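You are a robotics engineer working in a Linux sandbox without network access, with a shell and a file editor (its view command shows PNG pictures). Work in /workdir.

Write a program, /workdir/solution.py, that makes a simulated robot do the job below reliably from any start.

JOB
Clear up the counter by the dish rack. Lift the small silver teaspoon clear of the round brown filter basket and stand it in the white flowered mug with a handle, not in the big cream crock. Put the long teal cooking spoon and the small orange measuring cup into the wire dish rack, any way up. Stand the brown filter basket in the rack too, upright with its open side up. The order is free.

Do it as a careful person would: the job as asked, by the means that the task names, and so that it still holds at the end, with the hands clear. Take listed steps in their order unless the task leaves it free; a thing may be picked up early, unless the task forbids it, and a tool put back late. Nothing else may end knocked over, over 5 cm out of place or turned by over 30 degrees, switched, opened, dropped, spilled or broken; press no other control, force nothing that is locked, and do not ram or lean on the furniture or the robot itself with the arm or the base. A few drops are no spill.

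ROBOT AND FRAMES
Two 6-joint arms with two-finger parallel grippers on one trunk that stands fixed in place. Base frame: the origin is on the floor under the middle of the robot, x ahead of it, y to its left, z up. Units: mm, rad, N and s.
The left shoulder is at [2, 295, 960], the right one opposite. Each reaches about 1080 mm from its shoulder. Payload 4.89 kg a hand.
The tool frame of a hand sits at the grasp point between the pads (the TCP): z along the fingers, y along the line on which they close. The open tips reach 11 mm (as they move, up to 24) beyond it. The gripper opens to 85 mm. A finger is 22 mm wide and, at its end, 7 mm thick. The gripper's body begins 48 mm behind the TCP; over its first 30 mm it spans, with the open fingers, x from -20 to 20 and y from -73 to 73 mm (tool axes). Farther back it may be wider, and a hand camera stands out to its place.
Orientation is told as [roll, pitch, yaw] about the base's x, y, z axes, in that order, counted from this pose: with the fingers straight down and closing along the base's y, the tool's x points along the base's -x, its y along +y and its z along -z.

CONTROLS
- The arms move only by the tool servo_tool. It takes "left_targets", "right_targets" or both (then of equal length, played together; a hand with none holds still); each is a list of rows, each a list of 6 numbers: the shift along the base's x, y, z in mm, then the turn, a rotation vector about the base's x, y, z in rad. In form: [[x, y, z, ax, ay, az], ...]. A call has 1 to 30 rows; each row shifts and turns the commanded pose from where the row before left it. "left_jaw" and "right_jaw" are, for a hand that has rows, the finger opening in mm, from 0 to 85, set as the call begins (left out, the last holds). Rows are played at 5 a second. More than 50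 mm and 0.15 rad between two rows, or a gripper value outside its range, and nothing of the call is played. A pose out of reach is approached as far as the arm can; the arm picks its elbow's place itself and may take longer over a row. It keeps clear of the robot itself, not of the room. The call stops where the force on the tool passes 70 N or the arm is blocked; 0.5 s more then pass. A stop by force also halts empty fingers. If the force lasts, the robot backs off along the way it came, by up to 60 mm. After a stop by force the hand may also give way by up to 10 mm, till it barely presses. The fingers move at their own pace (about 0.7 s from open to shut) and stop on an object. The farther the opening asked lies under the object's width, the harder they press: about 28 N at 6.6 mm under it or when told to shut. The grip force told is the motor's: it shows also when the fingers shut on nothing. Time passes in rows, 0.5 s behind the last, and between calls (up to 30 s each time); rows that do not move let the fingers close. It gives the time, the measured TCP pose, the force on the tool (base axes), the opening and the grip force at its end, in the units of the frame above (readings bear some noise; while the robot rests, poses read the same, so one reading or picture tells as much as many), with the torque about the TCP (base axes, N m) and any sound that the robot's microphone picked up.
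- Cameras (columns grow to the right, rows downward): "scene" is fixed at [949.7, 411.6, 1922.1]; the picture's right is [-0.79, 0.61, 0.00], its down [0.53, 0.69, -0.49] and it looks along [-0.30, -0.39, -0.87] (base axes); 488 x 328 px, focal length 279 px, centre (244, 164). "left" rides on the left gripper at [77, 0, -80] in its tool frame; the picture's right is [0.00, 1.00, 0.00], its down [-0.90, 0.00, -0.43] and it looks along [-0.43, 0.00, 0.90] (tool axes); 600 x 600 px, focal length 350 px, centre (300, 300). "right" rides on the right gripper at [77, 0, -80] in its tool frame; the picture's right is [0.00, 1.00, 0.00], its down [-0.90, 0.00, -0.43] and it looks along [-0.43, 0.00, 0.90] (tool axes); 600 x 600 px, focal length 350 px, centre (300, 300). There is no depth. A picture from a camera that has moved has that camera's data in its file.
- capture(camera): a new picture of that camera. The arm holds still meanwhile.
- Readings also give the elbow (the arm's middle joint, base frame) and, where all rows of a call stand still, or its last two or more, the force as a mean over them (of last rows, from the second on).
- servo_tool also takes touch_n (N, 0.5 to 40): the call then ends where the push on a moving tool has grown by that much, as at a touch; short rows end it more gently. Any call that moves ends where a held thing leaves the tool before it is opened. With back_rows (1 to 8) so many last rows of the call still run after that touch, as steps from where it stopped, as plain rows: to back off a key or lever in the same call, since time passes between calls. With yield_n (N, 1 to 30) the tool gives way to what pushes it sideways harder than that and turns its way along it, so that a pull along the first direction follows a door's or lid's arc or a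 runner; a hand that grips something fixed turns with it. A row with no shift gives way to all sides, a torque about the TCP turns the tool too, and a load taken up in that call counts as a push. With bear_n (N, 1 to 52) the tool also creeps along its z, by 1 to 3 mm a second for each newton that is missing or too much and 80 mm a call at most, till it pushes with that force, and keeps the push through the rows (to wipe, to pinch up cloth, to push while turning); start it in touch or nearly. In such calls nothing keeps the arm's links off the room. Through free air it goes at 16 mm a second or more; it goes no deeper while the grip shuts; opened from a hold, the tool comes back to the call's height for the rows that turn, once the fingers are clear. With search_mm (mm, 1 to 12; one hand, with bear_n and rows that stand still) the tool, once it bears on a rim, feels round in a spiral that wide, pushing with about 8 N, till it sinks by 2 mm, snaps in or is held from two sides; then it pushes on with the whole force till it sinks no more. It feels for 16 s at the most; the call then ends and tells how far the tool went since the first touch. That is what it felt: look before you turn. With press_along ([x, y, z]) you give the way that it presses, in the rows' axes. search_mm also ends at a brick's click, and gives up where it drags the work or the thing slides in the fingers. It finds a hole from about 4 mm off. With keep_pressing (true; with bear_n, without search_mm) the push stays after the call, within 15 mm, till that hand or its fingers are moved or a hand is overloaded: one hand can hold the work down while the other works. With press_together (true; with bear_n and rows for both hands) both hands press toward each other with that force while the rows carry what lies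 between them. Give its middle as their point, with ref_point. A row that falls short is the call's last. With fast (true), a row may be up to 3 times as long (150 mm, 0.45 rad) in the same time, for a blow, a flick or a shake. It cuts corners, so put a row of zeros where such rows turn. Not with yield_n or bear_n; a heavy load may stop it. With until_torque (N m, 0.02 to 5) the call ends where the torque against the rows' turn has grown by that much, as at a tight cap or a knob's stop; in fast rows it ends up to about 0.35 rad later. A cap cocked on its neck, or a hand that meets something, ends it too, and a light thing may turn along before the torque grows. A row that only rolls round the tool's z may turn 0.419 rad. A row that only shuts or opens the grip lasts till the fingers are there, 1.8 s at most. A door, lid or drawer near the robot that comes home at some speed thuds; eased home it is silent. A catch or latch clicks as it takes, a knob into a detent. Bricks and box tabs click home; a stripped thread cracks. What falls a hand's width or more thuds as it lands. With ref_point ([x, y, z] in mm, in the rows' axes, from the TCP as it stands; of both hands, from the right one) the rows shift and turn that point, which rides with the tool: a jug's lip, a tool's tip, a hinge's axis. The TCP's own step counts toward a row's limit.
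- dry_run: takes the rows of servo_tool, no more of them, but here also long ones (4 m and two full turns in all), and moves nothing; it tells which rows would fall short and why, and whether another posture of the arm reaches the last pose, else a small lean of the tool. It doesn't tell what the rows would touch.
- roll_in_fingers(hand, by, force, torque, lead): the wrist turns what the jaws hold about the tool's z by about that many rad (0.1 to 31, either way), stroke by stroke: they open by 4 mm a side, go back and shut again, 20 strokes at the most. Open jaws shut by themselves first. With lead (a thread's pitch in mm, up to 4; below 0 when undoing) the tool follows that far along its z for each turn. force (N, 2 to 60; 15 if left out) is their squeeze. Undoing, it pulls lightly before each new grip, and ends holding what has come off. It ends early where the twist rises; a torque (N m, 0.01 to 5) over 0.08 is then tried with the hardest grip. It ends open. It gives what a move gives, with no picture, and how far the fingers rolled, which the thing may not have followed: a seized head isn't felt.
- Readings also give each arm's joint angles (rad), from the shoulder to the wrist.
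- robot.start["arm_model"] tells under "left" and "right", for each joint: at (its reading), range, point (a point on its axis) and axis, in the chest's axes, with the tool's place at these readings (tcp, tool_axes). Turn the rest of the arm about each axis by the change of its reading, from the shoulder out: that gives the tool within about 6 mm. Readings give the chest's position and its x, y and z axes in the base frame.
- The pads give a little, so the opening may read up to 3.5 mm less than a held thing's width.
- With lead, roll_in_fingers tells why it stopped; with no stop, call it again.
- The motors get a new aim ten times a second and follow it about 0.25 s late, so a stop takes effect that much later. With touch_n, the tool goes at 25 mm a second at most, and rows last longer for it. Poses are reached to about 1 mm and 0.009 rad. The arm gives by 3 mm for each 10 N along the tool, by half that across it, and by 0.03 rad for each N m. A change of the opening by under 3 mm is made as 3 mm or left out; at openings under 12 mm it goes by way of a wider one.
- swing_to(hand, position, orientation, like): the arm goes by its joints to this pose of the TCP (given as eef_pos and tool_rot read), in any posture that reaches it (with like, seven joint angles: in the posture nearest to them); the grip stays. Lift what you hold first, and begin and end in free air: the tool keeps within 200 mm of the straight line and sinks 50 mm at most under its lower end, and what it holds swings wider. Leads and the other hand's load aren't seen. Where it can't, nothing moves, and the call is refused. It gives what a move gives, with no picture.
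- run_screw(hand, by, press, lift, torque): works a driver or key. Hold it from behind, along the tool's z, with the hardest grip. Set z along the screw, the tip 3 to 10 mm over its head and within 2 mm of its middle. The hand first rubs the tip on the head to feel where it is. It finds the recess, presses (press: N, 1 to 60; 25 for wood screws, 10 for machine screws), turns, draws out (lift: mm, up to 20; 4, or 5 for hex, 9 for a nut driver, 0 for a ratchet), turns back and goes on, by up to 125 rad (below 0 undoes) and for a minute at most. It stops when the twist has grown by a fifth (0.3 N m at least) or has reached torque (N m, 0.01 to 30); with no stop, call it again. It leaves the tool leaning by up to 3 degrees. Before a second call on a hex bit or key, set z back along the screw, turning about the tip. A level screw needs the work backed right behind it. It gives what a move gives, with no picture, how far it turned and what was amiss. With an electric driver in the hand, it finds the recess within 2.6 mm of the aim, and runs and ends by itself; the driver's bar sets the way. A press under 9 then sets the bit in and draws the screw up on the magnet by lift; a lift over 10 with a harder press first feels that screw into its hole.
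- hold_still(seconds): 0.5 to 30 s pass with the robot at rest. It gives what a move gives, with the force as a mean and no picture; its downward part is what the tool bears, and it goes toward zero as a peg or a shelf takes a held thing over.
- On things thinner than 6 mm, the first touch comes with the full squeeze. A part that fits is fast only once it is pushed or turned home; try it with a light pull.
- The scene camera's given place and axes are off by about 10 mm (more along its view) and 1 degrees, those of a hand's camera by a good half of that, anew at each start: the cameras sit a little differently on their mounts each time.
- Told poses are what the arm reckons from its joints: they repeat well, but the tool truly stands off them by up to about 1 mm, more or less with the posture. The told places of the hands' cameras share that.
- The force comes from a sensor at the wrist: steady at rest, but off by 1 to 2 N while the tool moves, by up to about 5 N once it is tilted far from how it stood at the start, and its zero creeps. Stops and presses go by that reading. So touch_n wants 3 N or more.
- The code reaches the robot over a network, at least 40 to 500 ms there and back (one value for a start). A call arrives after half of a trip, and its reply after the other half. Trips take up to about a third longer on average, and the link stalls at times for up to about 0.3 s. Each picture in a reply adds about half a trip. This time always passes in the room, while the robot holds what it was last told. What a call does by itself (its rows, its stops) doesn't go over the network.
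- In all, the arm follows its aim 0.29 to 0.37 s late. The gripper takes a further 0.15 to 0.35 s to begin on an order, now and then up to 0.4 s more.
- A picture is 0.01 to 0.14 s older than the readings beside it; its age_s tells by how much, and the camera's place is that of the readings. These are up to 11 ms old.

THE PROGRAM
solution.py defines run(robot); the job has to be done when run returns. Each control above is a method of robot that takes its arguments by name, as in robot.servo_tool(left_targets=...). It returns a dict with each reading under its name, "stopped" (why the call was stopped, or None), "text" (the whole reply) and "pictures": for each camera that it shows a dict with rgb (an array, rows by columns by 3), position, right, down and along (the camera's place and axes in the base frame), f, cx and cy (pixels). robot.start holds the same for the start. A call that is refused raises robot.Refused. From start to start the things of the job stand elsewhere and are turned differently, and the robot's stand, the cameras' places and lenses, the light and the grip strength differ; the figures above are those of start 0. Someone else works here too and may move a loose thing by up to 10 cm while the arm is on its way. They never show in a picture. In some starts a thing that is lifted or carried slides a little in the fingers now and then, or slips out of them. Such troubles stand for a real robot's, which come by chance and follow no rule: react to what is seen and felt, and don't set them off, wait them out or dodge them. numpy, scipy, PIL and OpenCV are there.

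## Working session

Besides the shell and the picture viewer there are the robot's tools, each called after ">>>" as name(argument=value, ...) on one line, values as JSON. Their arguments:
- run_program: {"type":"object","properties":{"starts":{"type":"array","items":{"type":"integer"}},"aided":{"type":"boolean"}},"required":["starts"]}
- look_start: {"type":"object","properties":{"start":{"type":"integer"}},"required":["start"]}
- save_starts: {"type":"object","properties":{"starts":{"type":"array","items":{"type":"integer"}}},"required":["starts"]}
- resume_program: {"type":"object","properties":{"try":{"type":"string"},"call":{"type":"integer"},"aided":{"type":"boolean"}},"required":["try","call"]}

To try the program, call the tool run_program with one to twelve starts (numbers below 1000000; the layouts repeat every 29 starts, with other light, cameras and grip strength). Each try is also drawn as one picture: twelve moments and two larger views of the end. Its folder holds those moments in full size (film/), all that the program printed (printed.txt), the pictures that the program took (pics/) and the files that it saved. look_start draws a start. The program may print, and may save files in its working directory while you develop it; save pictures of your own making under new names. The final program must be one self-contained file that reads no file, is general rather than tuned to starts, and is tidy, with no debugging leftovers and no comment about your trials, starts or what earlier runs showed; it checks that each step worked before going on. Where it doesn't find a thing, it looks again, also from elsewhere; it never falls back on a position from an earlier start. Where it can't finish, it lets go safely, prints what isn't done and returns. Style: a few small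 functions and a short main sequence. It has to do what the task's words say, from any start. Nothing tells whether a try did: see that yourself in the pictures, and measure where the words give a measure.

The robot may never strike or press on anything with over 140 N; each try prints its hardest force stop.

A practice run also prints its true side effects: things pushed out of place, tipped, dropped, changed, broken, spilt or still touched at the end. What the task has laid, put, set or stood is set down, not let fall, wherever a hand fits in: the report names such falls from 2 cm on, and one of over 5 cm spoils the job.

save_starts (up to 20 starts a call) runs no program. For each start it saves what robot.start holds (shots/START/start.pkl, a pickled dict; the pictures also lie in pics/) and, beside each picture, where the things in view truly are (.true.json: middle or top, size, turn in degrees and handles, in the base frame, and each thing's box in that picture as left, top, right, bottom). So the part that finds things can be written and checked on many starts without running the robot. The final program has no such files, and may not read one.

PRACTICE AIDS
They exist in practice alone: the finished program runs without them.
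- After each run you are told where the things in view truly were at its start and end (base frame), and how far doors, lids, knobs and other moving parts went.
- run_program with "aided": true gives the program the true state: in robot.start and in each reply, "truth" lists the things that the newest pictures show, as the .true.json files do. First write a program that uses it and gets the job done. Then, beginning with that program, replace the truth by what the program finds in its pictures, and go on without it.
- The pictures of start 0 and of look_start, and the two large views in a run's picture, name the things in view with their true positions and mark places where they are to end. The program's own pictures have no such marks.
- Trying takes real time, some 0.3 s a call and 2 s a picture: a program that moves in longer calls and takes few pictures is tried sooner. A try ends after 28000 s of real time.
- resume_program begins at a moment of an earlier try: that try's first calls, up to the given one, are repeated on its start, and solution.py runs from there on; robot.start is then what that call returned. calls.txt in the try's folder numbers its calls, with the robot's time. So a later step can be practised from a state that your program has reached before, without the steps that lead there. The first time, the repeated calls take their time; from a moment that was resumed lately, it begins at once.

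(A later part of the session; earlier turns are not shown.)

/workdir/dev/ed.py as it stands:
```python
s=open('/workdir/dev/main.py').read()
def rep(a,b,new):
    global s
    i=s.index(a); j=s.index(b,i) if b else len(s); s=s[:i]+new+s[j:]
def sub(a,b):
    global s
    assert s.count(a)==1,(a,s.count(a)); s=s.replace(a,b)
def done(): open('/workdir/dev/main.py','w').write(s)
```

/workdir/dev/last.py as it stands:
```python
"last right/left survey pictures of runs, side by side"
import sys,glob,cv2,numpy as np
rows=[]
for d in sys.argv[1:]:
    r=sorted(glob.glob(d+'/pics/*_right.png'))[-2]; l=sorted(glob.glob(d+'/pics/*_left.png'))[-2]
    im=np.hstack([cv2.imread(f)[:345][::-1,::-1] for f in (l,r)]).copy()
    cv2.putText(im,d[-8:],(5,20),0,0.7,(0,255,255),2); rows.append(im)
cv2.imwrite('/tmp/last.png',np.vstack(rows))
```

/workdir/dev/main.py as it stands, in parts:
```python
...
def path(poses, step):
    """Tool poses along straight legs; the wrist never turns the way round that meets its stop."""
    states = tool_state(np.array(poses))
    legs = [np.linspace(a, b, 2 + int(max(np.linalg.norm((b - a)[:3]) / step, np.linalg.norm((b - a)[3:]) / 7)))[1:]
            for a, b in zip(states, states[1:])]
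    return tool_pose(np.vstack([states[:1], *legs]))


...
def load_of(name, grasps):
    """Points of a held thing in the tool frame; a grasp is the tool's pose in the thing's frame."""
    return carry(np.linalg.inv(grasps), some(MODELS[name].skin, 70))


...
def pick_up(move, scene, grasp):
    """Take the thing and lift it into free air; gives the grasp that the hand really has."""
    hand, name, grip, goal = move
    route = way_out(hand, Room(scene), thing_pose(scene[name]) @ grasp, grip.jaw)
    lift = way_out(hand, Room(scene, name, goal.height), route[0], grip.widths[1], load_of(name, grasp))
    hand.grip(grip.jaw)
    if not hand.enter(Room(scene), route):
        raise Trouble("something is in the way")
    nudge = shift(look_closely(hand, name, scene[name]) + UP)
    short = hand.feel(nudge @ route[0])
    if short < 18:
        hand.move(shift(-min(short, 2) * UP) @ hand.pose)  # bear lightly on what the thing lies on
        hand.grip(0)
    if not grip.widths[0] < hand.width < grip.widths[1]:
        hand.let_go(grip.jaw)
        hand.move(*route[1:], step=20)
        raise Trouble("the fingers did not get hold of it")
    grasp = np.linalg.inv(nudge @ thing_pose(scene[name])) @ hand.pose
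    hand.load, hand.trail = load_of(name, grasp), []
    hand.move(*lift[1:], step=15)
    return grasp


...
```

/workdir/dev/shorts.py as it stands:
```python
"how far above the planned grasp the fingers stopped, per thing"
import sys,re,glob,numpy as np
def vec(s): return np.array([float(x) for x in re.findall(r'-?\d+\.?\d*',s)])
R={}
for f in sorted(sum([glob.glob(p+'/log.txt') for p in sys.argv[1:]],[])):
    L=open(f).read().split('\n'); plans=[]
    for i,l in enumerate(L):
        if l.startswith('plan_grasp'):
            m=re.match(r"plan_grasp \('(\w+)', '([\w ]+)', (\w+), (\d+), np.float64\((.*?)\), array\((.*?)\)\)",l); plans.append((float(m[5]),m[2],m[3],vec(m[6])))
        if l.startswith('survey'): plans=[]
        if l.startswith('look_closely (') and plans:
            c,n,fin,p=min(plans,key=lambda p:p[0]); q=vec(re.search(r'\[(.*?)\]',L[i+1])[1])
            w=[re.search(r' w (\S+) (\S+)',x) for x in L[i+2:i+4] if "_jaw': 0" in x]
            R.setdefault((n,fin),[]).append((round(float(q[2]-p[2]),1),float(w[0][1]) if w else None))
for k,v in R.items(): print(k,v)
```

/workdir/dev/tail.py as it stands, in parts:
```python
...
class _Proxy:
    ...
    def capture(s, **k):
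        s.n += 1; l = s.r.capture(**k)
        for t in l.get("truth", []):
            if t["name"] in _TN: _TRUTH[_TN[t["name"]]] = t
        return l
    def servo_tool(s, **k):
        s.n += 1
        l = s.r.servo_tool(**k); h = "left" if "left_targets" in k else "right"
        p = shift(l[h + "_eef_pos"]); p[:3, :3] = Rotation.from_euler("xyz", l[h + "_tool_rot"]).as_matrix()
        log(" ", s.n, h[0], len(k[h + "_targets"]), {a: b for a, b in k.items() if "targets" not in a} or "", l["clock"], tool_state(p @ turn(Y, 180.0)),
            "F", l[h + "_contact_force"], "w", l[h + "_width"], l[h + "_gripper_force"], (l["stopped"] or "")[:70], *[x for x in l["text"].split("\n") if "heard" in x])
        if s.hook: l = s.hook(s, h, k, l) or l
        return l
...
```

```bash
cd /workdir; cp dev/main.py solution.py; for r in runs/027_*; do echo $r; grep -h "left the tool\|TROUBLE" $r/log.txt | cut -c1-130; grep "     teaspoon \[" $r/log.txt | tail -1 | cut -c1-130; done; python3 dev/shorts.py 'runs/027_*'
```

```text
runs/027_start216
     teaspoon [ 832.7 -497.4  965.3  -20.4   24.   159.5] 0.26 true [831.0, -495.0, 966.0] yaw 44.0 tilt 69
runs/027_start217
  107 l 16  308.9 [ 906.8  251.7 1172.    -2.8  -25.4    7.5] F [1.1, 0.1, -1.3] w 0.0 18.9 stopped in row 16 (left hand): the hel
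look_closely TROUBLE it is no longer where it was
pick_up TROUBLE it is no longer where it was
     teaspoon [ 756.3 -391.9  960.1    3.9   29.3   -4.3] 0.21 true [755.0, -392.0, 963.0] yaw 94.0 tilt 60
runs/027_start218
     teaspoon [ 815.4 -282.5  964.1   -0.5   26.3  181.2] 0.22 true [814.0, -282.0, 965.0] yaw 91.0 tilt 64
runs/027_start219
look_closely TROUBLE it is no longer where it was
pick_up TROUBLE it is no longer where it was
     teaspoon [ 646.3 -414.   963.9    2.5   25.3  190.6] 0.35 true [644.0, -414.0, 965.0] yaw 101.0 tilt 65
runs/027_start220
look_closely TROUBLE it is no longer where it was
pick_up TROUBLE it is no longer where it was
     teaspoon [ 724.8 -463.9  962.1    4.1   27.8  177. ] 0.24 true [722.0, -467.0, 964.0] yaw 92.0 tilt 62
runs/027_start221
     teaspoon [ 770.8 -411.7  963.5   11.2   28.5  166. ] 0.28 true [770.0, -411.0, 964.0] yaw 96.0 tilt 63
runs/027_start222
     teaspoon [ 853.2 -374.3  963.7    1.9   26.2  178.1] 0.24 true [851.0, -374.0, 965.0] yaw 93.0 tilt 64
runs/027_start223
     teaspoon [ 722.8 -344.2  960.3    8.7   29.9  174.7] 0.31 true [722.0, -341.0, 963.0] yaw 96.0 tilt 60
('measuring cup', 'True') [(0.1, 52.4), (1.6, 53.2), (0.9, 52.4), (1.4, 53.2), (1.4, 52.0), (1.8, 53.1), (1.6, 52.4), (1.5, 52.8)]
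('cooking spoon', 'False') [(11.4, 12.1), (10.7, 12.0), (10.5, 12.0), (10.1, 12.0), (11.5, 11.9), (11.1, 12.0), (9.5, 12.2), (12.0, 12.0)]
('cooking spoon', 'True') [(1.6, 11.5), (0.6, 11.6), (7.5, 12.0), (1.4, 11.6), (0.4, 11.6), (1.5, 11.6), (1.7, 11.5), (1.5, 11.8), (0.9, 11.5)]
('teaspoon', 'True') [(1.2, 14.3), (0.9, 14.4), (0.8, 14.4), (1.3, 14.4), (0.8, 14.3), (0.5, 14.5), (2.4, 14.4), (1.8, 14.5)]
('filter basket', 'True') [(0.0, 5.9), (1.5, 7.1), (-0.4, 8.0), (1.3, 5.6), (1.1, 6.1), (1.7, 6.1), (1.9, 8.0), (1.8, 6.8)]
```

```bash
cd /workdir; awk '/plan_grasp \(.left., .cooking spoon., True/{c++} c>=1 && c<=2' runs/027_start217/log.txt | grep -v "   m " | grep -v "^  [0-9]* [lr] [0-9]*  .* w \(76\|0\.0\|20\.[0-9]\|21\.[0-9]\).* [0-9.]* $" | cut -c1-250 | head -60
```

```text
plan_grasp ('left', 'cooking spoon', True, 21, np.float64(78.0), array([700. , -52.2, 927. ,   0.1,   0. , -84.4])) t 7.5
  99 l 1 {'left_jaw': 21} 283.1 [ 479.4  310.3 1230.2    0.1   -9.9    0.1] F [-0.1, -0.6, 0.0] w 20.9 0.1 
  101 l 13 {'touch_n': 7} 291.5 [700.7 -52.4 971.6   0.3   0.  -84.4] F [0.5, -1.2, 0.7] w 20.9 0.1 
saved close 6
look_closely (array([-0.5, -0. , -0. ]), ' true [699.0, -38.0, 918.0] yaw -174.0 tilt 8') t 0.1
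  103 l 22 {'touch_n': 4} 297.0 [699.2 -52.1 927.6  -0.2   0.2 -84.4] F [-0.3, -0.7, 0.5] w 20.9 0.1 
  105 l 1 {'left_jaw': 0} 299.3 [698.9 -52.1 926.8  -0.3   0.2 -84.3] F [-0.3, -0.2, 0.5] w 11.6 24.2 
  106 l 18  303.7 [ 699.6  -52.2 1172.4  -10.3  -14.5  -84.4] F [0.4, 0.2, -2.2] w 12.0 23.8 
pick_up [-1.2 -0.6  0. ] t 0.3
plan_place [907.5 251.3 921.8   0.7  -7.5   7.2] t 1.3
  107 l 16  308.9 [ 906.8  251.7 1172.    -2.8  -25.4    7.5] F [1.1, 0.1, -1.3] w 0.0 18.9 stopped in row 16 (left hand): the held thing left the tool; the comma heard: thud
survey #7 6 views
     measuring cup [909.1 174.7 931.  102.   -1.2 180. ] 0.62 true [908.0, 175.0, 930.0] yaw 63.0 tilt 0
     dish rack [943.4 184.4 900.    0.2   0.    0. ] 0.48
     mug [ 742.  -393.4  947.5    7.9    0.   180. ] 0.66 true [724.0, -396.0, 948.0] yaw -172.0 tilt 0
     filter basket [ 860.4  -90.8  933.4 -162.4    1.7  180. ] 0.53 true [860.0, -90.0, 933.0] yaw 180.0 tilt 0
     cooking spoon [ 868.9  238.9  917.7 -172.8   90.3  180. ] 0.46 true [866.0, 238.0, 919.0] yaw -83.0 tilt 10
     teaspoon [859.1 -92.  968.6  89.7  90.4 180. ] 0.37 true [860.0, -92.0, 969.0] yaw 180.0 tilt 0 t 21.3
plan_grasp ('left', 'cooking spoon', True, 21, np.float64(69.0), array([883.7, 240.8, 928.8,   0. ,  -0.3,   7.2])) t 4.2
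  123 l 1 {'left_jaw': 21} 359.4 [ 479.7  309.6 1229.8    0.    -9.7    0.2] F [0.3, 0.6, -0.4] w 20.9 0.1 
  125 l 13 {'touch_n': 7} 367.9 [883.1 241.1 974.   -0.   -0.5   7.4] F [-0.6, -0.2, 0.6] w 20.9 0.1 
saved close 8
look_closely (array([-0.,  0., -0.]), ' true [866.0, 238.0, 919.0] yaw -83.0 tilt 10') t 0.1
  127 l 23 {'touch_n': 4} 373.4 [883.3 241.1 936.3   0.1   0.    7.4] F [-0.3, 0.2, 1.4] w 20.9 0.1 stopped in row 23 (left hand): the force on the tool changed by as muc
  129 l 1 {'left_jaw': 0} 375.8 [883.3 240.6 936.5   0.   -0.1   7.4] F [0.4, -1.1, 2.9] w 12.0 23.4 
  130 l 18  380.1 [ 883.8  241.8 1171.2   -3.6  -17.8    6.9] F [0.8, -0.2, -1.9] w 12.0 24.0 
pick_up [ 6.7 -0.2  0.4] t 0.3
plan_place [905.2 251.1 929.8  -0.    0.1   7.3] t 1.3
  131 l 3  382.8 [ 905.5  251.3 1174.4   -3.5  -17.6    7.4] F [0.5, 0.2, -1.2] w 12.0 23.1 
saved overmug 9
check_hold ('swing', np.float64(-1.0), ' true [894.0, 247.0, 1152.0] yaw -81.0 tilt 17', array([15.2,  0.2, 16.1]), array([14.6,  0.2, 17.8]), array([18. , -0.7, 18.1])) t 1.1
plan_place [908.4 250.9 928.3   0.1  -0.4   7.3] t 1.3
  136 l 3  392.7 [ 907.9  250.3 1173.6   -3.7  -18.1    7.5] F [0.9, 0.0, -1.4] w 12.0 23.6 
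  137 l 27 {'touch_n': 7} 401.7 [908.1 250.4 973.4   0.3  -0.6   7.1] F [0.0, -0.2, -0.1] w 12.0 23.8 
  138 l 30 {'touch_n': 4} 406.8 [908.  250.1 936.7  -0.2  -0.5   7.1] F [-0.3, -0.5, -0.9] w 12.0 23.9 stopped in row 21 (left hand): the force on the tool changed by as muc
  139 l 1 {'left_jaw': 21} 408.1 [908.1 250.1 936.9   0.   -0.1   7.1] F [0.3, -0.6, 0.1] w 20.9 0.1 
set_down True t 1.4
survey #10 6 views
     cooking spoon [ 893.1  248.6  918.6 -172.8   89.9  180. ] 0.50 true [891.0, 248.0, 919.0] yaw -83.0 tilt 10
     measuring cup [908.9 174.7 931.1 -91.9   1.7 180. ] 0.63 true [908.0, 175.0, 930.0] yaw 63.0 tilt 0
     dish rack [943.7 183.9 900.    0.1   0.    0. ] 0.47
     mug [ 741.9 -393.5  947.5    8.     0.   180. ] 0.66 true [724.0, -396.0, 948.0] yaw -172.0 tilt 0
     filter basket [ 860.4  -90.7  933.4 -157.4    1.8  180. ] 0.53 true [860.0, -90.0, 933.0] yaw 180.0 tilt 0
     teaspoon [859.  -92.1 968.8  90.1  90.  180. ] 0.35 true [860.0, -92.0, 969.0] yaw 180.0 tilt 0 t 23.3
plan_grasp ('right', 'teaspoon', True, 26, np.float64(41.0), array([856.4, -28.6, 980.6,  -2.4, -11.9,  89.9])) t 6.5
  157 r 1 {'right_jaw': 26} 470.2 [ 480.3 -310.5 1229.8   -0.2  -10.2   -0.2] F [0.1, 0.5, -0.4] w 25.6 0.1 
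  158 r 18  474.6 [ 835.3  -28.8 1073.1   -2.5  -11.7   89.7] F [0.1, 0.6, 0.2] w 26.0 0.0 
  159 r 8 {'touch_n': 7} 477.6 [ 847.8  -26.9 1024.9   -2.3  -11.7   90.1] F [-0.8, 0.1, 0.4] w 25.6 0.1 
saved close 11
look_closely (array([0.5, 0. , 0.1]), ' true [860.0, -92.0, 969.0] yaw 180.0 tilt 0') t 0.1
  161 r 23 {'touch_n': 4} 483.1 [856.9 -30.  981.5  -2.6 -12.1  90.2] F [-0.2, 0.3, 0.2] w 25.6 0.1 
  162 r 1  484.1 [856.6 -30.1 979.4  -2.6 -12.1  90.2] F [-0.5, 0.2, 0.5] w 25.6 0.1 
  163 r 1 {'right_jaw': 0} 485.5 [857.  -29.4 979.8  -2.6 -12.1  89.7] F [-0.1, 0.2, 0.1] w 14.4 23.7 
  164 r 18  489.9 [ 745.5  -28.9 1171.    -2.3  -11.7   90.1] F [-0.4, 0.5, -0.7] w 14.4 24.0 
pick_up [-1.9  0.1 -0.8] t 0.2
plan_place [ 761.3 -389.5 1034.    -9.8  -69.4   -4.3] t 2.4
  165 r 18  496.8 [ 761.3 -388.3 1170.4  -10.4  -69.3   -4.5] F [-2.8, 0.3, -1.0] w 14.4 23.7 
saved overmug 12
check_hold ('swing', np.float64(0.0), ' true [753.0, -392.0, 1107.0] yaw 101.0 tilt 73', array([63.7, -0.4, 17.6]), array([62.2, -0.4, 13. ]), array([62.4, -0.5, 14.4])) t 2.0
plan_place [ 757.7 -388.6 1037.    -9.   -69.3   -3.6] t 2.5
```

View /workdir/runs/027_start217/film.png

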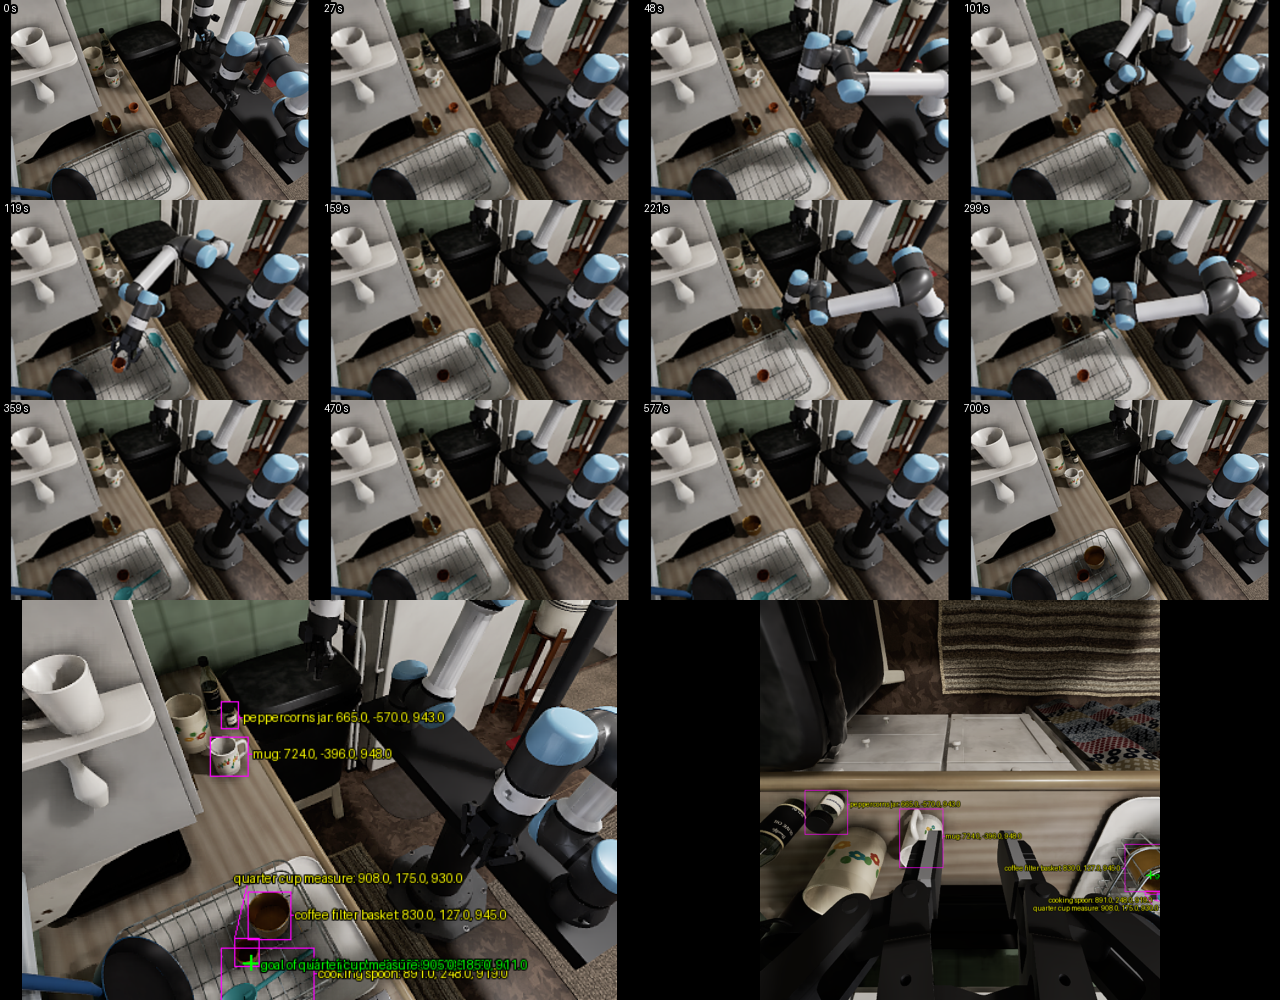

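```bash
cd /workdir; grep -n "left_jaw': 0" -A2 runs/027_start216/log.txt | cut -c1-140; grep -n "left_jaw': 0" runs/027_start21[6-9]/log.txt runs/027_start22*/log.txt | grep -v "w [5-8]\.[0-9] " | awk '{print $1,$2,$(NF-1),$NF}' | tr '\n' ';'
cat > solution.py <<'E'
import numpy as np
from scipy.spatial.transform import Rotation
def run(robot):
    def show(tag, r):
        t = [t for t in robot.capture(camera="scene").get("truth", []) if t["name"] == "cooking spoon"]
        print(tag, r["left_width"], r["left_gripper_force"], r["stopped"], t and (np.round(np.subtract(t[0]["centre"], r["left_eef_pos"])).tolist(), t[0]["yaw"], t[0].get("tilt")))
    show("start", robot.servo_tool(left_targets=[[0, 0, 0, 0, 0, 0]]))
    for tag, row in (("z", [0, 0, 60, 0, 0, 0]), ("y", [0, 70, 0, 0, 0, 0]), ("x", [-70, 0, 0, 0, 0, 0]), ("yaw", [0, 0, 0, 0, 0, 0.3]), ("roll", [0, 0, 0, 0, -0.2, 0])):
        a = np.array(row, float)
        rows = [a, a * 0, -a, a * 0] * 5
        show(tag, robot.servo_tool(left_targets=np.array(rows).tolist(), fast=True))
    show("wait", robot.hold_still(seconds=20))
E
```

```text
100:  75 l 1 {'left_jaw': 0} 212.7 [688.2  32.9 931.1   0.2 -19.1 -86.6] F [-0.7, -0.1, 3.5] w 12.1 40.9 
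101-  76 l 5  214.5 [693.1  33.7 965.2   0.2 -19.1 -86.6] F [-0.3, 0.1, -0.7] w 12.1 40.9 
102-pick_up [ 9.2 -4.5 -0.3] t 0.2
--
148:  105 l 1 {'left_jaw': 0} 308.4 [ 701.3 -151.4  926.5    0.1    0.2  -84. ] F [-0.3, -0.1, 0.6] w 11.5 41.0 
149-  106 l 18  312.8 [ 700.2 -151.2 1171.3  -12.   -13.7  -83.9] F [0.0, 0.7, -0.9] w 11.5 41.2 
150-pick_up [-0.6  1.  -0.4] t 0.3
runs/027_start216/log.txt:100: 75 12.1 40.9;runs/027_start216/log.txt:148: 105 11.5 41.0;runs/027_start217/log.txt:100: 75 12.0 23.9;runs/027_start217/log.txt:148: 105 11.6 24.2;runs/027_start217/log.txt:189: 129 12.0 23.4;runs/027_start218/log.txt:100: 75 12.0 24.7;runs/027_start218/log.txt:148: 105 11.6 24.9;runs/027_start219/log.txt:100: 75 12.0 27.5;runs/027_start219/log.txt:147: 104 11.6 28.1;runs/027_start220/log.txt:100: 75 11.9 30.3;runs/027_start220/log.txt:148: 105 11.6 29.2;runs/027_start221/log.txt:100: 75 12.0 28.1;runs/027_start221/log.txt:148: 105 11.5 28.0;runs/027_start222/log.txt:100: 75 12.2 34.8;runs/027_start222/log.txt:147: 104 11.8 34.6;runs/027_start223/log.txt:100: 75 12.0 39.8;runs/027_start223/log.txt:148: 105 11.5 39.9;
```

>>> resume_program(try="runs/027_start218", call=106, aided=true)

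```text
start 218: the program ran to its end; ended at 363 s after 14 calls; force stops 0; side effects: cooking spoon is still touched; picture: runs/028_start218/film.png
truly, at the start (base frame, mm): teaspoon middle [860.0, -92.0, 969.0], turned 180.0 degrees; mug middle [812.0, -269.0, 948.0], turned 40.0 degrees; cooking spoon middle [695.0, 147.0, 911.0], turned -177.0 degrees; dish rack top [905.0, 185.0, 911.0], turned 180.0 degrees; coffee filter basket middle [860.0, -90.0, 933.0], turned 180.0 degrees; quarter cup measure middle [658.0, -73.0, 918.0], turned -103.0 degrees; glass cupboard left door middle [888.0, -276.0, 1459.0], turned to 0.0 degrees (shut 0.0, open 95.0)
truly, at the end (base frame, mm): teaspoon middle [860.0, -92.0, 969.0], turned 180.0 degrees; mug middle [812.0, -269.0, 948.0], turned 40.0 degrees; cooking spoon middle [697.0, -43.0, 1163.0], turned -174.0 degrees; dish rack top [905.0, 185.0, 911.0], turned 180.0 degrees; coffee filter basket middle [860.0, -90.0, 933.0], turned 180.0 degrees; quarter cup measure middle [907.0, 175.0, 930.0], turned -23.0 degrees; china spoon rest middle [1035.0, -33.0, 1402.0], turned 180.0 degrees; glass cupboard left door middle [888.0, -276.0, 1459.0], turned to 0.0 degrees (shut 0.0, open 95.0); dish rack middle [945.0, 185.0, 962.0], turned 180.0 degrees; drain board middle [915.0, 185.0, 908.0], turned 180.0 degrees; peppercorns jar middle [665.0, -570.0, 943.0], turned -150.0 degrees
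truly, parts that move: glass cupboard left door turns from 0 (shut) to 95 (open) degrees: 0 at the start, 0 to 0 on the way, 0 at the end; towel drawer slides from 0 (shut) to 402 (open) mm: -0 at the start, -0 to -0 on the way, -0 at the end
start 11.6 24.5 None ([1.0, 10.0, -12.0], -173.0, 15)
z 11.6 25.1 None ([1.0, 9.0, -12.0], -173.0, 15)
y 11.6 24.6 None ([1.0, 10.0, -10.0], -173.0, 15)
x 11.6 25.0 None ([1.0, 10.0, -10.0], -173.0, 16)
yaw 11.6 24.8 None ([0.0, 10.0, -8.0], -173.0, 17)
roll 11.6 24.1 None ([1.0, 10.0, -9.0], -174.0, 17)
wait 11.6 24.7 None ([1.0, 10.0, -9.0], -174.0, 17)
```

>>> resume_program(try="runs/027_start218", call=76, aided=true)

```text
start 218: the program ran to its end; ended at 261 s after 14 calls; force stops 0; side effects: cooking spoon was let fall 3 cm into its place; picture: runs/029_start218/film.png
truly, at the start (base frame, mm): teaspoon middle [860.0, -92.0, 969.0], turned 180.0 degrees; mug middle [812.0, -269.0, 948.0], turned 40.0 degrees; cooking spoon middle [695.0, 147.0, 911.0], turned -177.0 degrees; dish rack top [905.0, 185.0, 911.0], turned 180.0 degrees; coffee filter basket middle [860.0, -90.0, 933.0], turned 180.0 degrees; quarter cup measure middle [658.0, -73.0, 918.0], turned -103.0 degrees; glass cupboard left door middle [888.0, -276.0, 1459.0], turned to 0.0 degrees (shut 0.0, open 95.0)
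truly, at the end (base frame, mm): teaspoon middle [860.0, -92.0, 969.0], turned 180.0 degrees; mug middle [812.0, -269.0, 948.0], turned 40.0 degrees; cooking spoon middle [708.0, 148.0, 911.0], turned -179.0 degrees; dish rack top [911.0, 186.0, 911.0], turned -179.0 degrees; coffee filter basket middle [860.0, -90.0, 933.0], turned 180.0 degrees; quarter cup measure middle [913.0, 176.0, 930.0], turned -22.0 degrees; drain board middle [915.0, 185.0, 908.0], turned 180.0 degrees; dish rack middle [951.0, 186.0, 962.0], turned -179.0 degrees; peppercorns jar middle [665.0, -570.0, 943.0], turned -150.0 degrees; towel drawer middle [914.0, -166.0, 719.0], slid to -0.0 (shut 0.0, open 402.0)
truly, parts that move: glass cupboard left door turns from 0 (shut) to 95 (open) degrees: 0 at the start, 0 to 0 on the way, 0 at the end; towel drawer slides from 0 (shut) to 402 (open) mm: -0 at the start, -0 to -0 on the way, -0 at the end
start 12.0 24.4 None ([7.0, 14.0, -20.0], -177.0, 8)
z 12.0 25.1 None ([7.0, 14.0, -19.0], -177.0, 8)
y 12.0 24.7 None ([7.0, 14.0, -20.0], -176.0, 8)
x 11.6 25.0 None ([7.0, 14.0, -20.0], -175.0, 8)
yaw 11.2 25.0 None ([7.0, 14.0, -22.0], -176.0, 5)
roll 0.0 20.4 stopped in row 10 (left hand): the held thing left the tool; the commanded pose is now the measured one ([17.0, 15.0, -54.0], -179.0, 10)
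wait 0.0 20.0 None ([17.0, 15.0, -54.0], -179.0, 10)
```

```bash
cd /workdir; cp solution.py dev/shake.py; cp dev/main.py solution.py
```

```text
(no output)
```

```bash
cd /workdir; cat > /tmp/e.py <<'E'
import sys; sys.path.insert(0,'/workdir/dev')
import ed; from ed import *
sub("hand.load, hand.trail = load_of(name, grasp), []","hand.load, hand.trail = load_of(name, grasp), [hand.pose]")
done()
E
python3 /tmp/e.py; cp dev/main.py dev/main_v9.py; cp dev/main.py solution.py; python3 - <<'E'
import ast,re,collections
src=open('/workdir/solution.py').read(); t=ast.parse(src)
names=collections.Counter(n.id for n in ast.walk(t) if isinstance(n,ast.Name) and isinstance(n.ctx,ast.Load))+collections.Counter(n.attr for n in ast.walk(t) if isinstance(n,ast.Attribute))
defs=[n.name for n in ast.walk(t) if isinstance(n,(ast.FunctionDef,ast.ClassDef))]+[n.id for n in ast.walk(t) if isinstance(n,ast.Name) and isinstance(n.ctx,ast.Store)]
print('unused:',sorted({d for d in defs if not names[d]}))
print('suspicious:',re.findall(r'(?i)open\(|truth|pickle|debug|trial|\bstart \d',src), len(src.split('\n')))
E
md5sum solution.py
```

```text
unused: ['_', '__init__', 'run']
suspicious: [] 888
a71cbff7a83bf9aebe66dab8e59523af  solution.py
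```

>>> run_program(starts=[224,225,226,227,228,229,230,231], aided=false)

```text
start 224: the program ran to its end; ended at 624 s after 194 calls; force stops 0; side effects: none; picture: runs/030_start224/film.png
truly, at the start (base frame, mm): teaspoon middle [860.0, -191.0, 969.0], turned 180.0 degrees; mug middle [786.0, -375.0, 948.0], turned 2.0 degrees; cooking spoon middle [695.0, 47.0, 911.0], turned -177.0 degrees; dish rack top [905.0, 85.0, 911.0], turned 180.0 degrees; coffee filter basket middle [860.0, -190.0, 933.0], turned 180.0 degrees; quarter cup measure middle [668.0, -242.0, 918.0], turned 117.0 degrees
truly, at the end (base frame, mm): teaspoon middle [783.0, -380.0, 966.0], turned 68.0 degrees; mug middle [786.0, -375.0, 948.0], turned 2.0 degrees; cooking spoon middle [893.0, 149.0, 919.0], turned -83.0 degrees; dish rack top [905.0, 85.0, 911.0], turned -180.0 degrees; coffee filter basket middle [831.0, 24.0, 945.0], turned 161.0 degrees; quarter cup measure middle [918.0, 72.0, 930.0], turned 122.0 degrees
truly, parts that move: glass cupboard left door turns from 0 (shut) to 95 (open) degrees: 0 at the start, 0 to 0 on the way, 0 at the end
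done

start 225: the program ran to its end; ended at 559 s after 194 calls; force stops 0; side effects: none; picture: runs/030_start225/film.png
truly, at the start (base frame, mm): teaspoon middle [810.0, -141.0, 969.0], turned 180.0 degrees; mug middle [644.0, -427.0, 948.0], turned 87.0 degrees; cooking spoon middle [645.0, 97.0, 911.0], turned -177.0 degrees; dish rack top [855.0, 135.0, 911.0], turned 180.0 degrees; coffee filter basket middle [810.0, -140.0, 933.0], turned 180.0 degrees; quarter cup measure middle [600.0, -174.0, 918.0], turned 155.0 degrees
truly, at the end (base frame, mm): teaspoon middle [655.0, -445.0, 965.0], turned 57.0 degrees; mug middle [644.0, -427.0, 948.0], turned 87.0 degrees; cooking spoon middle [847.0, 199.0, 919.0], turned -83.0 degrees; dish rack top [855.0, 135.0, 911.0], turned 180.0 degrees; coffee filter basket middle [777.0, 74.0, 945.0], turned 156.0 degrees; quarter cup measure middle [866.0, 125.0, 930.0], turned 172.0 degrees; glass cupboard left door middle [838.0, -326.0, 1459.0], turned to 0.0 degrees (shut 0.0, open 95.0); peppercorns jar middle [615.0, -620.0, 943.0], turned -150.0 degrees
truly, parts that move: glass cupboard left door turns from 0 (shut) to 95 (open) degrees: 0 at the start, 0 to 0 on the way, 0 at the end; towel drawer slides from 0 (shut) to 402 (open) mm: -0 at the start, -0 to -0 on the way, -0 at the end
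done

start 226: the program ran to its end; ended at 543 s after 194 calls; force stops 0; side effects: none; picture: runs/030_start226/film.png
truly, at the start (base frame, mm): teaspoon middle [860.0, -91.0, 969.0], turned 180.0 degrees; mug middle [787.0, -336.0, 948.0], turned 53.0 degrees; cooking spoon middle [695.0, 147.0, 911.0], turned -177.0 degrees; dish rack top [905.0, 185.0, 911.0], turned 180.0 degrees; coffee filter basket middle [860.0, -90.0, 933.0], turned 180.0 degrees; quarter cup measure middle [704.0, -127.0, 918.0], turned -78.0 degrees
truly, at the end (base frame, mm): teaspoon middle [794.0, -348.0, 966.0], turned 104.0 degrees; mug middle [787.0, -336.0, 948.0], turned 52.0 degrees; cooking spoon middle [894.0, 252.0, 919.0], turned -83.0 degrees; dish rack top [905.0, 185.0, 911.0], turned -180.0 degrees; coffee filter basket middle [830.0, 129.0, 945.0], turned -160.0 degrees; quarter cup measure middle [908.0, 175.0, 930.0], turned -34.0 degrees; peppercorns jar middle [665.0, -570.0, 943.0], turned -150.0 degrees
truly, parts that move: glass cupboard left door turns from 0 (shut) to 95 (open) degrees: 0 at the start, 0 to 0 on the way, 0 at the end
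done

start 227: the program ran to its end; ended at 576 s after 194 calls; force stops 0; side effects: none; picture: runs/030_start227/film.png
truly, at the start (base frame, mm): teaspoon middle [810.0, -141.0, 969.0], turned 180.0 degrees; mug middle [647.0, -387.0, 948.0], turned 140.0 degrees; cooking spoon middle [645.0, 97.0, 911.0], turned -177.0 degrees; dish rack top [855.0, 135.0, 911.0], turned 180.0 degrees; coffee filter basket middle [810.0, -140.0, 933.0], turned 180.0 degrees; quarter cup measure middle [675.0, -142.0, 918.0], turned -105.0 degrees
truly, at the end (base frame, mm): teaspoon middle [674.0, -395.0, 964.0], turned 102.0 degrees; mug middle [647.0, -387.0, 948.0], turned 140.0 degrees; cooking spoon middle [842.0, 200.0, 919.0], turned -83.0 degrees; dish rack top [855.0, 135.0, 911.0], turned 180.0 degrees; coffee filter basket middle [777.0, 77.0, 945.0], turned 147.0 degrees; quarter cup measure middle [867.0, 123.0, 930.0], turned -103.0 degrees; glass cupboard left door middle [838.0, -326.0, 1459.0], turned to 0.0 degrees (shut 0.0, open 95.0); peppercorns jar middle [615.0, -620.0, 943.0], turned -150.0 degrees
truly, parts that move: glass cupboard left door turns from 0 (shut) to 95 (open) degrees: 0 at the start, 0 to 0 on the way, 0 at the end
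done

start 228: the program ran to its end; ended at 567 s after 194 calls; force stops 0; side effects: none; picture: runs/030_start228/film.png
truly, at the start (base frame, mm): teaspoon middle [860.0, -91.0, 969.0], turned 180.0 degrees; mug middle [683.0, -277.0, 948.0], turned 68.0 degrees; cooking spoon middle [695.0, 147.0, 911.0], turned -177.0 degrees; dish rack top [905.0, 185.0, 911.0], turned 180.0 degrees; coffee filter basket middle [860.0, -90.0, 933.0], turned 180.0 degrees; quarter cup measure middle [826.0, -265.0, 918.0], turned -95.0 degrees
truly, at the end (base frame, mm): teaspoon middle [693.0, -293.0, 966.0], turned 94.0 degrees; mug middle [683.0, -277.0, 948.0], turned 68.0 degrees; cooking spoon middle [892.0, 251.0, 919.0], turned -83.0 degrees; dish rack top [905.0, 185.0, 911.0], turned 180.0 degrees; coffee filter basket middle [831.0, 124.0, 945.0], turned 178.0 degrees; quarter cup measure middle [910.0, 175.0, 930.0], turned -18.0 degrees; peppercorns jar middle [665.0, -570.0, 943.0], turned -150.0 degrees
truly, parts that move: glass cupboard left door turns from 0 (shut) to 95 (open) degrees: 0 at the start, 0 to 0 on the way, 0 at the end
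done

start 229: the program ran to its end; ended at 575 s after 194 calls; force stops 0; side effects: none; picture: runs/030_start229/film.png
truly, at the start (base frame, mm): teaspoon middle [810.0, -141.0, 969.0], turned 180.0 degrees; mug middle [613.0, -406.0, 948.0], turned -77.0 degrees; cooking spoon middle [645.0, 97.0, 911.0], turned -177.0 degrees; dish rack top [855.0, 135.0, 911.0], turned 180.0 degrees; coffee filter basket middle [810.0, -140.0, 933.0], turned 180.0 degrees; quarter cup measure middle [676.0, -201.0, 918.0], turned -174.0 degrees
truly, at the end (base frame, mm): teaspoon middle [627.0, -391.0, 966.0], turned 81.0 degrees; mug middle [613.0, -406.0, 948.0], turned -77.0 degrees; cooking spoon middle [842.0, 205.0, 919.0], turned -85.0 degrees; dish rack top [855.0, 135.0, 911.0], turned 180.0 degrees; coffee filter basket middle [777.0, 76.0, 945.0], turned 148.0 degrees; quarter cup measure middle [865.0, 123.0, 930.0], turned -132.0 degrees; glass cupboard left door middle [838.0, -326.0, 1459.0], turned to 0.0 degrees (shut 0.0, open 95.0); peppercorns jar middle [615.0, -620.0, 943.0], turned -150.0 degrees
truly, parts that move: glass cupboard left door turns from 0 (shut) to 95 (open) degrees: 0 at the start, 0 to 0 on the way, 0 at the end; towel drawer slides from 0 (shut) to 402 (open) mm: -0 at the start, -0 to -0 on the way, -0 at the end
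done

start 230: the program ran to its end; ended at 877 s after 270 calls; force stops 0; side effects: none; picture: runs/030_start230/film.png
truly, at the start (base frame, mm): teaspoon middle [810.0, -141.0, 969.0], turned 180.0 degrees; mug middle [803.0, -441.0, 948.0], turned -23.0 degrees; cooking spoon middle [645.0, 97.0, 911.0], turned -177.0 degrees; dish rack top [855.0, 135.0, 911.0], turned 180.0 degrees; coffee filter basket middle [810.0, -140.0, 933.0], turned 180.0 degrees; quarter cup measure middle [620.0, -180.0, 918.0], turned 116.0 degrees; glass cupboard left door middle [838.0, -326.0, 1459.0], turned to 0.0 degrees (shut 0.0, open 95.0)
truly, at the end (base frame, mm): mug middle [803.0, -441.0, 948.0], turned -23.0 degrees; cooking spoon middle [839.0, 206.0, 919.0], turned -86.0 degrees; dish rack top [855.0, 135.0, 911.0], turned 180.0 degrees; coffee filter basket middle [778.0, 76.0, 945.0], turned 158.0 degrees; quarter cup measure middle [861.0, 126.0, 930.0], turned 134.0 degrees; glass cupboard left door middle [838.0, -326.0, 1459.0], turned to 0.0 degrees (shut 0.0, open 95.0); peppercorns jar middle [615.0, -620.0, 943.0], turned -150.0 degrees
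truly, parts that move: glass cupboard left door turns from 0 (shut) to 95 (open) degrees: 0 at the start, 0 to 0 on the way, 0 at the end; glass cupboard right door turns from 0 (shut) to 95 (open) degrees: 0 at the start, 0 to 0 on the way, 0 at the end
measuring cup: it is no longer where it was
cooking spoon: the fingers did not get hold of it
done

start 231: the program ran to its end; ended at 683 s after 218 calls; force stops 0; side effects: none; picture: runs/030_start231/film.png
truly, at the start (base frame, mm): teaspoon middle [810.0, -141.0, 969.0], turned 180.0 degrees; mug middle [633.0, -407.0, 948.0], turned -169.0 degrees; cooking spoon middle [645.0, 97.0, 911.0], turned -177.0 degrees; dish rack top [855.0, 135.0, 911.0], turned 180.0 degrees; coffee filter basket middle [810.0, -140.0, 933.0], turned 180.0 degrees; quarter cup measure middle [710.0, -293.0, 918.0], turned 119.0 degrees; glass cupboard left door middle [838.0, -326.0, 1459.0], turned to 0.0 degrees (shut 0.0, open 95.0); peppercorns jar middle [615.0, -620.0, 943.0], turned -150.0 degrees
truly, at the end (base frame, mm): teaspoon middle [665.0, -397.0, 965.0], turned 116.0 degrees; mug middle [633.0, -407.0, 948.0], turned -169.0 degrees; cooking spoon middle [841.0, 200.0, 919.0], turned -83.0 degrees; dish rack top [855.0, 135.0, 911.0], turned 180.0 degrees; coffee filter basket middle [746.0, 57.0, 945.0], turned -45.0 degrees; quarter cup measure middle [864.0, 122.0, 930.0], turned -169.0 degrees; glass cupboard left door middle [838.0, -326.0, 1459.0], turned to 0.0 degrees (shut 0.0, open 95.0); peppercorns jar middle [615.0, -620.0, 943.0], turned -150.0 degrees
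truly, parts that move: glass cupboard left door turns from 0 (shut) to 95 (open) degrees: 0 at the start, 0 to 0 on the way, 0 at the end
filter basket: it slipped out of the fingers
done
```

```bash
cd /workdir; python3 dev/last.py runs/030_start230 runs/030_start231
```

```text
(no output)
```

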